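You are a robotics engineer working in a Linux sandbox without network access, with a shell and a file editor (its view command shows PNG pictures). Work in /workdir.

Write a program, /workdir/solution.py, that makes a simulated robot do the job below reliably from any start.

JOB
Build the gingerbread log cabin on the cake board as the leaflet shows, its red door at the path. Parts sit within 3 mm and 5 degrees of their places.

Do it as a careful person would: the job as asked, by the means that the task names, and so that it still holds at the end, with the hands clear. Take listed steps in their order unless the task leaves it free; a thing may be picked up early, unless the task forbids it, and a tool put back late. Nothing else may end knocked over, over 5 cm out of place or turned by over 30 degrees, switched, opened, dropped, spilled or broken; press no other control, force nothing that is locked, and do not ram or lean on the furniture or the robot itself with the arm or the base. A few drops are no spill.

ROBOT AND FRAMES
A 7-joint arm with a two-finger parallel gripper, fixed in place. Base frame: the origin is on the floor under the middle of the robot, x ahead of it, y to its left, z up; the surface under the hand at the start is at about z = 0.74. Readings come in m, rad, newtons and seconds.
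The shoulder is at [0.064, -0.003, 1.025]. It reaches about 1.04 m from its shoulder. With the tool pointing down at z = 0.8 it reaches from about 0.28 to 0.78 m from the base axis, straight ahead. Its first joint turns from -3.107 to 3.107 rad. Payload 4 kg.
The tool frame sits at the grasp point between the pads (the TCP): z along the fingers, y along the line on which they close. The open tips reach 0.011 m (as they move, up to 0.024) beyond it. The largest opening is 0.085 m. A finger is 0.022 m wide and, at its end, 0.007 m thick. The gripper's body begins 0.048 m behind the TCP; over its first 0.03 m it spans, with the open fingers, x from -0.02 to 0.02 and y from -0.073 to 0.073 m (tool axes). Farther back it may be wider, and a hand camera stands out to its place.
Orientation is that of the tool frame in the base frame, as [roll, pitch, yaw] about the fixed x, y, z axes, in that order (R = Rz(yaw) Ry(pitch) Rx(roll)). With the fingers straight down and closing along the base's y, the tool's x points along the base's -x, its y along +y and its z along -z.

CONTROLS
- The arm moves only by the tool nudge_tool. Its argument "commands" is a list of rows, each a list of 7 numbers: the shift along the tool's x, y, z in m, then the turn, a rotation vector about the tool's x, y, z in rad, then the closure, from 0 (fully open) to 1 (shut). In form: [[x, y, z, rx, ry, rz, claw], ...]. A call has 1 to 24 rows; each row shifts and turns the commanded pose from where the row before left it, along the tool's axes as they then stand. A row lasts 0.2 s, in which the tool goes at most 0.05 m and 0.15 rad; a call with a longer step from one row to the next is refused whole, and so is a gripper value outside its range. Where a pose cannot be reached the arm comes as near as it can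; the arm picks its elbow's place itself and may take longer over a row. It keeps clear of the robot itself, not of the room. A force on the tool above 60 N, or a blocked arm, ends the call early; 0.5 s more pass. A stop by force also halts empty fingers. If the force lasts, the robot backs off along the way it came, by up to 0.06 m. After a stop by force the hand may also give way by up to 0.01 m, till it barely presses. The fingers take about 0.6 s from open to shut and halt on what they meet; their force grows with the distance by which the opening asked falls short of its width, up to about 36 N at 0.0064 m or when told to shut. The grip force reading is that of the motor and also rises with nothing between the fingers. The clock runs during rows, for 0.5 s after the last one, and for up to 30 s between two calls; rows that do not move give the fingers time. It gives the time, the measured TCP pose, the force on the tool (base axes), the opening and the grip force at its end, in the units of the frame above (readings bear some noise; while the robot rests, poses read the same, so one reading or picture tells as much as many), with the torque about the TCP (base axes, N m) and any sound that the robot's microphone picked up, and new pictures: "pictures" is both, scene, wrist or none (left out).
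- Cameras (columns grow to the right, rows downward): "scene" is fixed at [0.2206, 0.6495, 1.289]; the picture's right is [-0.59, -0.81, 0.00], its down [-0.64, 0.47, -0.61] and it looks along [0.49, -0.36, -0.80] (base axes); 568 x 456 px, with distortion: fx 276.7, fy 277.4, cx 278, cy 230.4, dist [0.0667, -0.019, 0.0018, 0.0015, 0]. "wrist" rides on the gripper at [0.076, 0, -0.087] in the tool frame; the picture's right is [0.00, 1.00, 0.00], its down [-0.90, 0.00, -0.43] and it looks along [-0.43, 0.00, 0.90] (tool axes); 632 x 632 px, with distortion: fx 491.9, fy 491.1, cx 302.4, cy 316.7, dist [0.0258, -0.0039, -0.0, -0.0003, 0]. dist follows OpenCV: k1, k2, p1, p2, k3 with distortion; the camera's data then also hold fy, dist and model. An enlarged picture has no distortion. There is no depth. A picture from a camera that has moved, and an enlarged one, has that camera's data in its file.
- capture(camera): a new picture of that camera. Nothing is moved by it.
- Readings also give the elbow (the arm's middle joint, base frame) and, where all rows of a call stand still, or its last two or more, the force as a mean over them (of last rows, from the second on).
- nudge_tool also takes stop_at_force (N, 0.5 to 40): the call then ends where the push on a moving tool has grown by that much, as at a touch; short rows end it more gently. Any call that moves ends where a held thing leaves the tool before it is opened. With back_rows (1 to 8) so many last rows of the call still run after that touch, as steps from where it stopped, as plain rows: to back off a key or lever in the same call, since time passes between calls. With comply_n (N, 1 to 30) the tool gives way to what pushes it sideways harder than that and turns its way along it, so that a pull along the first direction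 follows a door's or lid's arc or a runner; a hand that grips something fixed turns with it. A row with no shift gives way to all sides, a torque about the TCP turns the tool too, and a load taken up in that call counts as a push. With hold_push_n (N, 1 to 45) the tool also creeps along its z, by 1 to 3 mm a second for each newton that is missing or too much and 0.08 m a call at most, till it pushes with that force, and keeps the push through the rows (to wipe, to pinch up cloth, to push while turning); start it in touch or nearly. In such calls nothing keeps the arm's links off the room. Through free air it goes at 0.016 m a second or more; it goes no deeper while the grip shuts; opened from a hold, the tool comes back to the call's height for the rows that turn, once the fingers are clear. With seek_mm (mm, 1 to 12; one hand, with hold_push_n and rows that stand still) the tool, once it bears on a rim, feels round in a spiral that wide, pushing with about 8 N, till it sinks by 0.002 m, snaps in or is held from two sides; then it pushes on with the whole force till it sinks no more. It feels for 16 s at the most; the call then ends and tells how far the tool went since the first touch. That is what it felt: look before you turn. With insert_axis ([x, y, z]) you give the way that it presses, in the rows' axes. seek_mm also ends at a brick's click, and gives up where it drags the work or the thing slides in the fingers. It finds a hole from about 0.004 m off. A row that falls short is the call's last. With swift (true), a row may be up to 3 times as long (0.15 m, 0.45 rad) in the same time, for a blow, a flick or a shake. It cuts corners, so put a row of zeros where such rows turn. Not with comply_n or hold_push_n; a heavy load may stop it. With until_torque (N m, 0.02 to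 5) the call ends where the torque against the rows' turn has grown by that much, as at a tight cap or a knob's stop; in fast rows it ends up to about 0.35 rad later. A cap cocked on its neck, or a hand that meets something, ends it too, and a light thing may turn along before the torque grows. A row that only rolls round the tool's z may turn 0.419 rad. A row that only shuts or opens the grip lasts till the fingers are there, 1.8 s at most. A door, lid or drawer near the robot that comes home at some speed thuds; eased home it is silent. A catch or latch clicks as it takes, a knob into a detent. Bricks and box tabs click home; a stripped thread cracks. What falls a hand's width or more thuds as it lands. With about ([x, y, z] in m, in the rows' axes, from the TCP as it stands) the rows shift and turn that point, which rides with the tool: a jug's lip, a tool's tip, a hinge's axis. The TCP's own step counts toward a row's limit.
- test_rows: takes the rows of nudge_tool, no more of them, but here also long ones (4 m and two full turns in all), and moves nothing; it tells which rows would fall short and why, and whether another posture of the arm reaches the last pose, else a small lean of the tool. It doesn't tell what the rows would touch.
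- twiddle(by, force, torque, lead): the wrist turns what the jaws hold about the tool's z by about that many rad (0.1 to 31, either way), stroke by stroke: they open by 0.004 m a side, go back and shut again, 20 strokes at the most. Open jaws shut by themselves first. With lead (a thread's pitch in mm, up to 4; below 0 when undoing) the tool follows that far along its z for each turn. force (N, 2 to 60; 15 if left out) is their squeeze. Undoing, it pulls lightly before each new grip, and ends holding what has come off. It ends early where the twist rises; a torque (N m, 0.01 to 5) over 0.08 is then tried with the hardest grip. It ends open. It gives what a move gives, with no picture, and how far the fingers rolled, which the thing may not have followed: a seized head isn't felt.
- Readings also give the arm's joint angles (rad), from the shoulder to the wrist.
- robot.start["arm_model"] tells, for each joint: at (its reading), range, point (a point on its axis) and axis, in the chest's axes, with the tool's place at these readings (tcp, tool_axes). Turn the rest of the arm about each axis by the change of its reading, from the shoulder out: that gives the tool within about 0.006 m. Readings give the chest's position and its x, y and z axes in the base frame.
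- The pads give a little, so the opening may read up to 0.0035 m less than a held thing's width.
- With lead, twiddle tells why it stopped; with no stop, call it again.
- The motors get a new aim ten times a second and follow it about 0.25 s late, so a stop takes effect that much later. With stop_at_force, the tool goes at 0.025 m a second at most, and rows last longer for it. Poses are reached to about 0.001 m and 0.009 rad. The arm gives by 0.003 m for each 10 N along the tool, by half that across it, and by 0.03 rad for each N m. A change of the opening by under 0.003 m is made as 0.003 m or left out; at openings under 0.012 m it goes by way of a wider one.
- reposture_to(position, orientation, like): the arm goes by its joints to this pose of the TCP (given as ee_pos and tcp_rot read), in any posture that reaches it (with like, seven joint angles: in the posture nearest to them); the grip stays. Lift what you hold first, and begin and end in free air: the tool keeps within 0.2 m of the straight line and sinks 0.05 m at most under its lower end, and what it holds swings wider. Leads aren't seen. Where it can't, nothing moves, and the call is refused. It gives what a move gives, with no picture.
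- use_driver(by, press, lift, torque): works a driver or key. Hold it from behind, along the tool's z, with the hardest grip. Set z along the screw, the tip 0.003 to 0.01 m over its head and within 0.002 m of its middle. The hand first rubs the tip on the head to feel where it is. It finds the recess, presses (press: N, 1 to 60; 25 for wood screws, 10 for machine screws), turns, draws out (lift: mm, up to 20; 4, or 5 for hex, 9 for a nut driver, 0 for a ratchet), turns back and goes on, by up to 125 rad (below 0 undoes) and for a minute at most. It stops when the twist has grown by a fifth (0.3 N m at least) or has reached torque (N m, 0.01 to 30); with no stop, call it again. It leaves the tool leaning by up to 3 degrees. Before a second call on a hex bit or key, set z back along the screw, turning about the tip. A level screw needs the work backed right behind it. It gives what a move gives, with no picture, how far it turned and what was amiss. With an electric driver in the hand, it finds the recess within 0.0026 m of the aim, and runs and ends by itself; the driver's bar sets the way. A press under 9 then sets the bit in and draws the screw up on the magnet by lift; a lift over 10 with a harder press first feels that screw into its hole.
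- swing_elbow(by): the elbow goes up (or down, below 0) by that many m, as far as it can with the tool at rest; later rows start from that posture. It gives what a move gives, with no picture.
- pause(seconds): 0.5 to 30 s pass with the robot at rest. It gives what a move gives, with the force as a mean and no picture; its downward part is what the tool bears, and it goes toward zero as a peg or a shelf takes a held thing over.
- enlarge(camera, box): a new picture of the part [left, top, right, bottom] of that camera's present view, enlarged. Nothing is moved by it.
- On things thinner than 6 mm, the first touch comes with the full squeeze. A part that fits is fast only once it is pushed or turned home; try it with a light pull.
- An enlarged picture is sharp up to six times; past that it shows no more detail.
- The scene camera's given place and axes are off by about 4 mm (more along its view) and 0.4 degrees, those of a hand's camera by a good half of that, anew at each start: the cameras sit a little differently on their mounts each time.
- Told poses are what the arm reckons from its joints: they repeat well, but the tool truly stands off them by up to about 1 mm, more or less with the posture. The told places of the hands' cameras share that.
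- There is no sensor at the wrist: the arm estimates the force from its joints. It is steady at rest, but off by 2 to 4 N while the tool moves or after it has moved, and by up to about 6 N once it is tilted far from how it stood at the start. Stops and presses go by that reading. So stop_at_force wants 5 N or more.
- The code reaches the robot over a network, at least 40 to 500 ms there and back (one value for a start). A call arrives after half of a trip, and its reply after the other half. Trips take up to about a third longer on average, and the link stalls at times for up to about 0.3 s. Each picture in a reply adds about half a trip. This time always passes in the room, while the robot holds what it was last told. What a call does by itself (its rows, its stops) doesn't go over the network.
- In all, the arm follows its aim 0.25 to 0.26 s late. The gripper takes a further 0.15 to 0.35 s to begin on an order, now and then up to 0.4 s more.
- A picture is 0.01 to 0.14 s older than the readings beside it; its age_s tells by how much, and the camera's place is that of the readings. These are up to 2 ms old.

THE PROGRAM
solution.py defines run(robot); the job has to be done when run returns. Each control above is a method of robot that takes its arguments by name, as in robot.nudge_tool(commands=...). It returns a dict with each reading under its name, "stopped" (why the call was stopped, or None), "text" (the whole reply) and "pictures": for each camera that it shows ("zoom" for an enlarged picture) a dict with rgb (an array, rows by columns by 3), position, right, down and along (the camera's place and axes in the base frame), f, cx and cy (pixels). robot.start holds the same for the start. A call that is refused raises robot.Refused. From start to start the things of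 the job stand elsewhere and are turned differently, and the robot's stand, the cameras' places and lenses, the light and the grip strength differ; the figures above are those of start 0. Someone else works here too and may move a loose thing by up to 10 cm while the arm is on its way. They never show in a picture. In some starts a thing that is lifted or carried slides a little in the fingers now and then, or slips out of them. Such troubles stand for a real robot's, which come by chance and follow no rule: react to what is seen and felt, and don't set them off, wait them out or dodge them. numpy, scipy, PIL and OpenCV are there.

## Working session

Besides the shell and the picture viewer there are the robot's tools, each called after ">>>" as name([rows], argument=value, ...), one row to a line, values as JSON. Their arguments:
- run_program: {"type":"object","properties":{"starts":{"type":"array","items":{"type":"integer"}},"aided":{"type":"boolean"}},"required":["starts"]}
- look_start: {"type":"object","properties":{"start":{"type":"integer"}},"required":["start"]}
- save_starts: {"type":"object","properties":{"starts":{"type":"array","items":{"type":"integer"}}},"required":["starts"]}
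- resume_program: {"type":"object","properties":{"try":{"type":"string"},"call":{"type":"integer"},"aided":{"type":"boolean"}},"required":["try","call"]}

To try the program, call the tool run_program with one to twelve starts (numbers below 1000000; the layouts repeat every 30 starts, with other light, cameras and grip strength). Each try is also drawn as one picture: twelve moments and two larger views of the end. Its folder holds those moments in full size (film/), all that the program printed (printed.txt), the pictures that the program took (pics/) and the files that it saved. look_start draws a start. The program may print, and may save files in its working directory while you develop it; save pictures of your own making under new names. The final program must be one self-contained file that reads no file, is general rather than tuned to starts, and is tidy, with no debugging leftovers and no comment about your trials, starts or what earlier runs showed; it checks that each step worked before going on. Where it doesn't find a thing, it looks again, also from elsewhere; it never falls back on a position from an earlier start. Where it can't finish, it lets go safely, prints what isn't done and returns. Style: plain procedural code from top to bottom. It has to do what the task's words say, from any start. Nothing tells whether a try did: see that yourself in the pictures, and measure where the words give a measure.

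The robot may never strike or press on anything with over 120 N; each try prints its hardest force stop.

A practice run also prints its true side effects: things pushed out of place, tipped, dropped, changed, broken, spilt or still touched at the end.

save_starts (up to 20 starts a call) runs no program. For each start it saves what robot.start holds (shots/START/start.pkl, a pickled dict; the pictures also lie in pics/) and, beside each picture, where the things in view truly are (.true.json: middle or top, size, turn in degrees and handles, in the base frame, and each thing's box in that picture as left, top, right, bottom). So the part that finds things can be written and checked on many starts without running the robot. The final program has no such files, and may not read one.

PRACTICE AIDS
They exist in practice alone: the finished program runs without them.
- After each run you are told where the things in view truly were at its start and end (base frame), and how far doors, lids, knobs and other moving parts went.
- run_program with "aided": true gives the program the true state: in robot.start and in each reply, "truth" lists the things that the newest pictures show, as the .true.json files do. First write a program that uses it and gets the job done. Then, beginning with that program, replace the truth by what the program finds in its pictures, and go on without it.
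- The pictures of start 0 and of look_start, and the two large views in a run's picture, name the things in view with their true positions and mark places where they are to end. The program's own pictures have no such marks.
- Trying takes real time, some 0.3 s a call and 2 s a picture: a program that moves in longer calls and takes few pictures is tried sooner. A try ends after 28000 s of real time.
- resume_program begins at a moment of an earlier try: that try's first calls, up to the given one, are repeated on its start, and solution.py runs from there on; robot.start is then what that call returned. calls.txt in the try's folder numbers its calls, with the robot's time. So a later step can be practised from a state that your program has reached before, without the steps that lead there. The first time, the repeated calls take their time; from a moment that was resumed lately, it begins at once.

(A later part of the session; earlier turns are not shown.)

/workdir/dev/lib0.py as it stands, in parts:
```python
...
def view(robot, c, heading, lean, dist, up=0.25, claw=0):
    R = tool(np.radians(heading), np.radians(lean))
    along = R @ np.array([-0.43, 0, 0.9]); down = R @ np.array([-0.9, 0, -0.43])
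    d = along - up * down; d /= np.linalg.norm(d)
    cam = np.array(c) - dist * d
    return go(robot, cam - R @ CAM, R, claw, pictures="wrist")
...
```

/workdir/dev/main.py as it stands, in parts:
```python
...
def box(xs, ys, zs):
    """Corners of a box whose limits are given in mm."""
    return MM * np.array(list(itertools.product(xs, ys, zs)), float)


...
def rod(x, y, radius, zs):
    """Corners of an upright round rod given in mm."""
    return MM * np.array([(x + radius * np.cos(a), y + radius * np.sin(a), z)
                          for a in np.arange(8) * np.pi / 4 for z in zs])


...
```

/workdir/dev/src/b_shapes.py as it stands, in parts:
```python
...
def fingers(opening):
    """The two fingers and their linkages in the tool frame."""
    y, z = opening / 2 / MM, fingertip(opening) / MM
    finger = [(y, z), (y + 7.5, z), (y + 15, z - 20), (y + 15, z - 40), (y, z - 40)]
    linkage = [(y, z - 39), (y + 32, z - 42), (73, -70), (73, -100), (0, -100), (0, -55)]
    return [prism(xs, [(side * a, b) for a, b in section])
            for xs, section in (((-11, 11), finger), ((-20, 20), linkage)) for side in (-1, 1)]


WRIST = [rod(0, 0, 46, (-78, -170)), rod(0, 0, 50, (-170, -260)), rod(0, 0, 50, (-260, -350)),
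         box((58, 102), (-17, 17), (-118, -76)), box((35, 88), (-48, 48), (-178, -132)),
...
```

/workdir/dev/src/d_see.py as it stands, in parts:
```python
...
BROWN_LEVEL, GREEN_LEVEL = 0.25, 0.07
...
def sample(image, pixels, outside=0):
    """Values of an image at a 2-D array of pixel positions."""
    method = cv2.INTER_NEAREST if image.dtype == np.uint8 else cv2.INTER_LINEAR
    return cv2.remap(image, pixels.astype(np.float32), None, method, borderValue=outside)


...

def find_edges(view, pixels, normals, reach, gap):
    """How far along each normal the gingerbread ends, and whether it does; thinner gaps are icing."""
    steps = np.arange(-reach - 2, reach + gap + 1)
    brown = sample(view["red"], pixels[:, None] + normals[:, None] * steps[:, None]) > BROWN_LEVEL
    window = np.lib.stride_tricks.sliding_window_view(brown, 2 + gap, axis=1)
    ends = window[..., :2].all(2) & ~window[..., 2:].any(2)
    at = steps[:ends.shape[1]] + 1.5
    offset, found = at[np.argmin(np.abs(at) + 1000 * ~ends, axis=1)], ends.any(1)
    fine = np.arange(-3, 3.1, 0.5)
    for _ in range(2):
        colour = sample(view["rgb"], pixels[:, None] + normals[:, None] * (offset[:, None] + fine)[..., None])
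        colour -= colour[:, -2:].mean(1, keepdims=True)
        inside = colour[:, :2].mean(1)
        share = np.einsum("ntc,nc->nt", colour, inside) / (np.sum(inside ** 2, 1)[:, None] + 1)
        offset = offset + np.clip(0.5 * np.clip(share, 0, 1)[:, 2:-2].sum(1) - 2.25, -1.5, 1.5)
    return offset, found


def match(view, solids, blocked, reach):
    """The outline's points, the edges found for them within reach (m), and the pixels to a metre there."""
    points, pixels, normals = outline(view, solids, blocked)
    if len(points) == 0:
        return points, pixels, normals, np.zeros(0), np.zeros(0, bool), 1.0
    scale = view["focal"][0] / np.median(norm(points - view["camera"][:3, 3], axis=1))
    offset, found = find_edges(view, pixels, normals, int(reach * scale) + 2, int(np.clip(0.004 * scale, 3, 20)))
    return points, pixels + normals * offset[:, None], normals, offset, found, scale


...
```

View /workdir/dev/a.png

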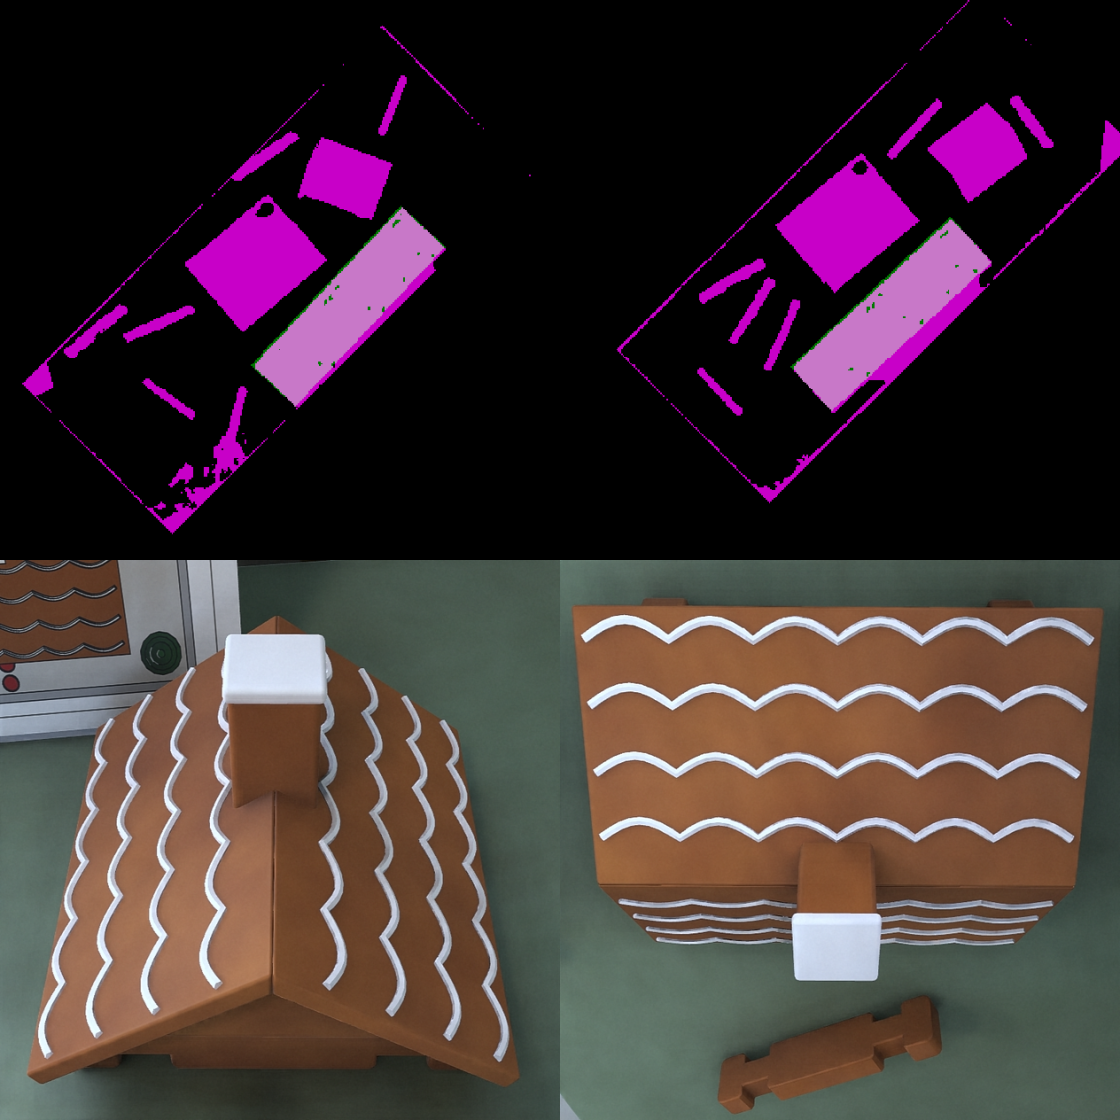

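```bash
cd /workdir; python3 - <<'E'
p='dev/src/d_see.py'; s=open(p).read()
old=s[s.index('def find_edges'):s.index('    fine = np.arange(-3')]
new='''def find_edges(view, pixels, normals, reach, icing):
    """How far along each normal the gingerbread ends, and whether it does. icing is a piped line's width in pixels."""
    runs = np.lib.stride_tricks.sliding_window_view
    steps = np.arange(-reach - 2 - icing, reach + 2 * icing + 1)
    line = pixels[:, None] + normals[:, None] * steps[:, None]
    brown, blue = sample(view["red"], line) > BROWN_LEVEL, sample(view["rgb"], line)[..., 2]
    piped = runs(brown, icing, 1)[:, :-2 * icing + 1 - 2].any(2)[:, :brown.shape[1] - 2 * icing]
    piped &= blue[:, icing:-icing] > 1.4 * blue[:, 2 * icing:]
    window = runs(brown[:, icing:-icing] | piped, 2 + icing, 1)
    ends = window[..., :2].all(2) & ~window[..., 2:].any(2)
    at = steps[icing:icing + ends.shape[1]] + 1.5
    offset, found = at[np.argmin(np.abs(at) + 1000 * ~ends, axis=1)], ends.any(1)
'''.replace("runs(brown, icing, 1)[:, :-2 * icing + 1 - 2].any(2)[:, :brown.shape[1] - 2 * icing]","runs(brown[:, :-icing - 1], icing, 1).any(2)")
s=s.replace(old,new).replace("int(np.clip(0.004 * scale, 3, 20))","int(np.clip(0.004 * scale + 1.5, 4, 24))")
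open(p,'w').write(s)
p='dev/src/b_shapes.py'; s=open(p).read()
s=s.replace("(0, -100), (0, -55)]","(0, -100), (0, -70)]")
s=s.replace("WRIST = [rod(0, 0, 46, (-78, -170)),","WRIST = [box((-20, 20), (-40, 40), (-48, -78)), rod(0, 0, 46, (-78, -170)),\n        ")
open(p,'w').write(s)
E
python3 dev/t6.py 9 5 0 1 2 4 6 8 | grep -v true
```

```text
9 table [0.579  0.2987] -44.7 0.978 0.41 leaflet [0.6744 0.3949] -45 board [0.526 0.282] [0.5256 0.2824] -131.8 5.7
    7 door=long 2mm -0; long=long 3mm -0; short=short 1mm -0; window=long 2mm 0; short=short 4mm -0; window=long 1mm 0; cabin=roof 3mm 0
5 table [0.5425 0.3285] -45.0 0.976 0.407 leaflet [0.6791 0.3782] -47 board [0.502 0.294] [0.5005 0.2953] -40.5 6.4
    7 door=long 4mm -0; long=long 3mm -0; short=short 4mm -1; window=long 3mm -0; short=short 3mm -0; window=long 5mm 0; cabin=roof 4mm -0
0 table [0.6145 0.3358] -44.8 0.983 0.412 leaflet [0.7105 0.4308] -45 board [0.574 0.315] [0.5732 0.3155] -54.4 6.1
    7 door=long 2mm -0; long=long 2mm 1; short=short 3mm -0; window=long 4mm -0; short=short 2mm -0; window=long 3mm 0; cabin=roof 2mm -0
1 table [0.58  0.369] -45.0 0.98 0.412 leaflet [0.6777 0.4667] -45 board [0.529 0.348] [0.529  0.3488] -50.5 6.2
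    7 door=long 1mm -0; long=long 1mm 0; short=short 1mm 0; window=long 2mm -0; short=short 0mm 0; window=long 1mm -0; cabin=roof 0mm 0
2 table [0.5762 0.2972] -44.6 0.98 0.409 leaflet [0.6744 0.3979] -45 board [0.562 0.24 ] [0.5626 0.2385] -52.0 7.0
    7 door=long 2mm -0; long=long 1mm -0; short=short 1mm -0; window=long 2mm 0; short=short 2mm -0; window=long 1mm 0; cabin=roof 2mm 1
4 table [0.6133 0.2642] -44.8 0.981 0.415 leaflet [0.6461 0.3932] -43 board [0.562 0.219] [0.5625 0.2187] -40.2 6.1
    7 door=long 1mm -1; long=long 2mm 0; short=short 1mm 0; window=long 1mm -0; short=short 1mm -1; window=long 1mm 0; cabin=roof 1mm 0
6 table [0.544  0.2622] -44.8 0.983 0.412 leaflet [0.6288 0.3715] -44 board [0.529 0.213] [0.5317 0.2131] -40.6 6.1
    7 door=long 1mm 1; long=long 0mm -0; short=short 1mm -1; window=long 1mm -1; short=short 1mm -1; window=long 1mm -0; cabin=roof 0mm 0
8 table [0.6505 0.2325] -45.0 0.984 0.412 leaflet [0.7459 0.3264] -44 board [0.631 0.207] [0.6315 0.2072] -46.0 6.3
    7 door=long 6mm -0; long=long 5mm 0; short=short 6mm 0; window=long 5mm 0; short=short 4mm 0; window=long 6mm -0; cabin=roof 5mm 0
```

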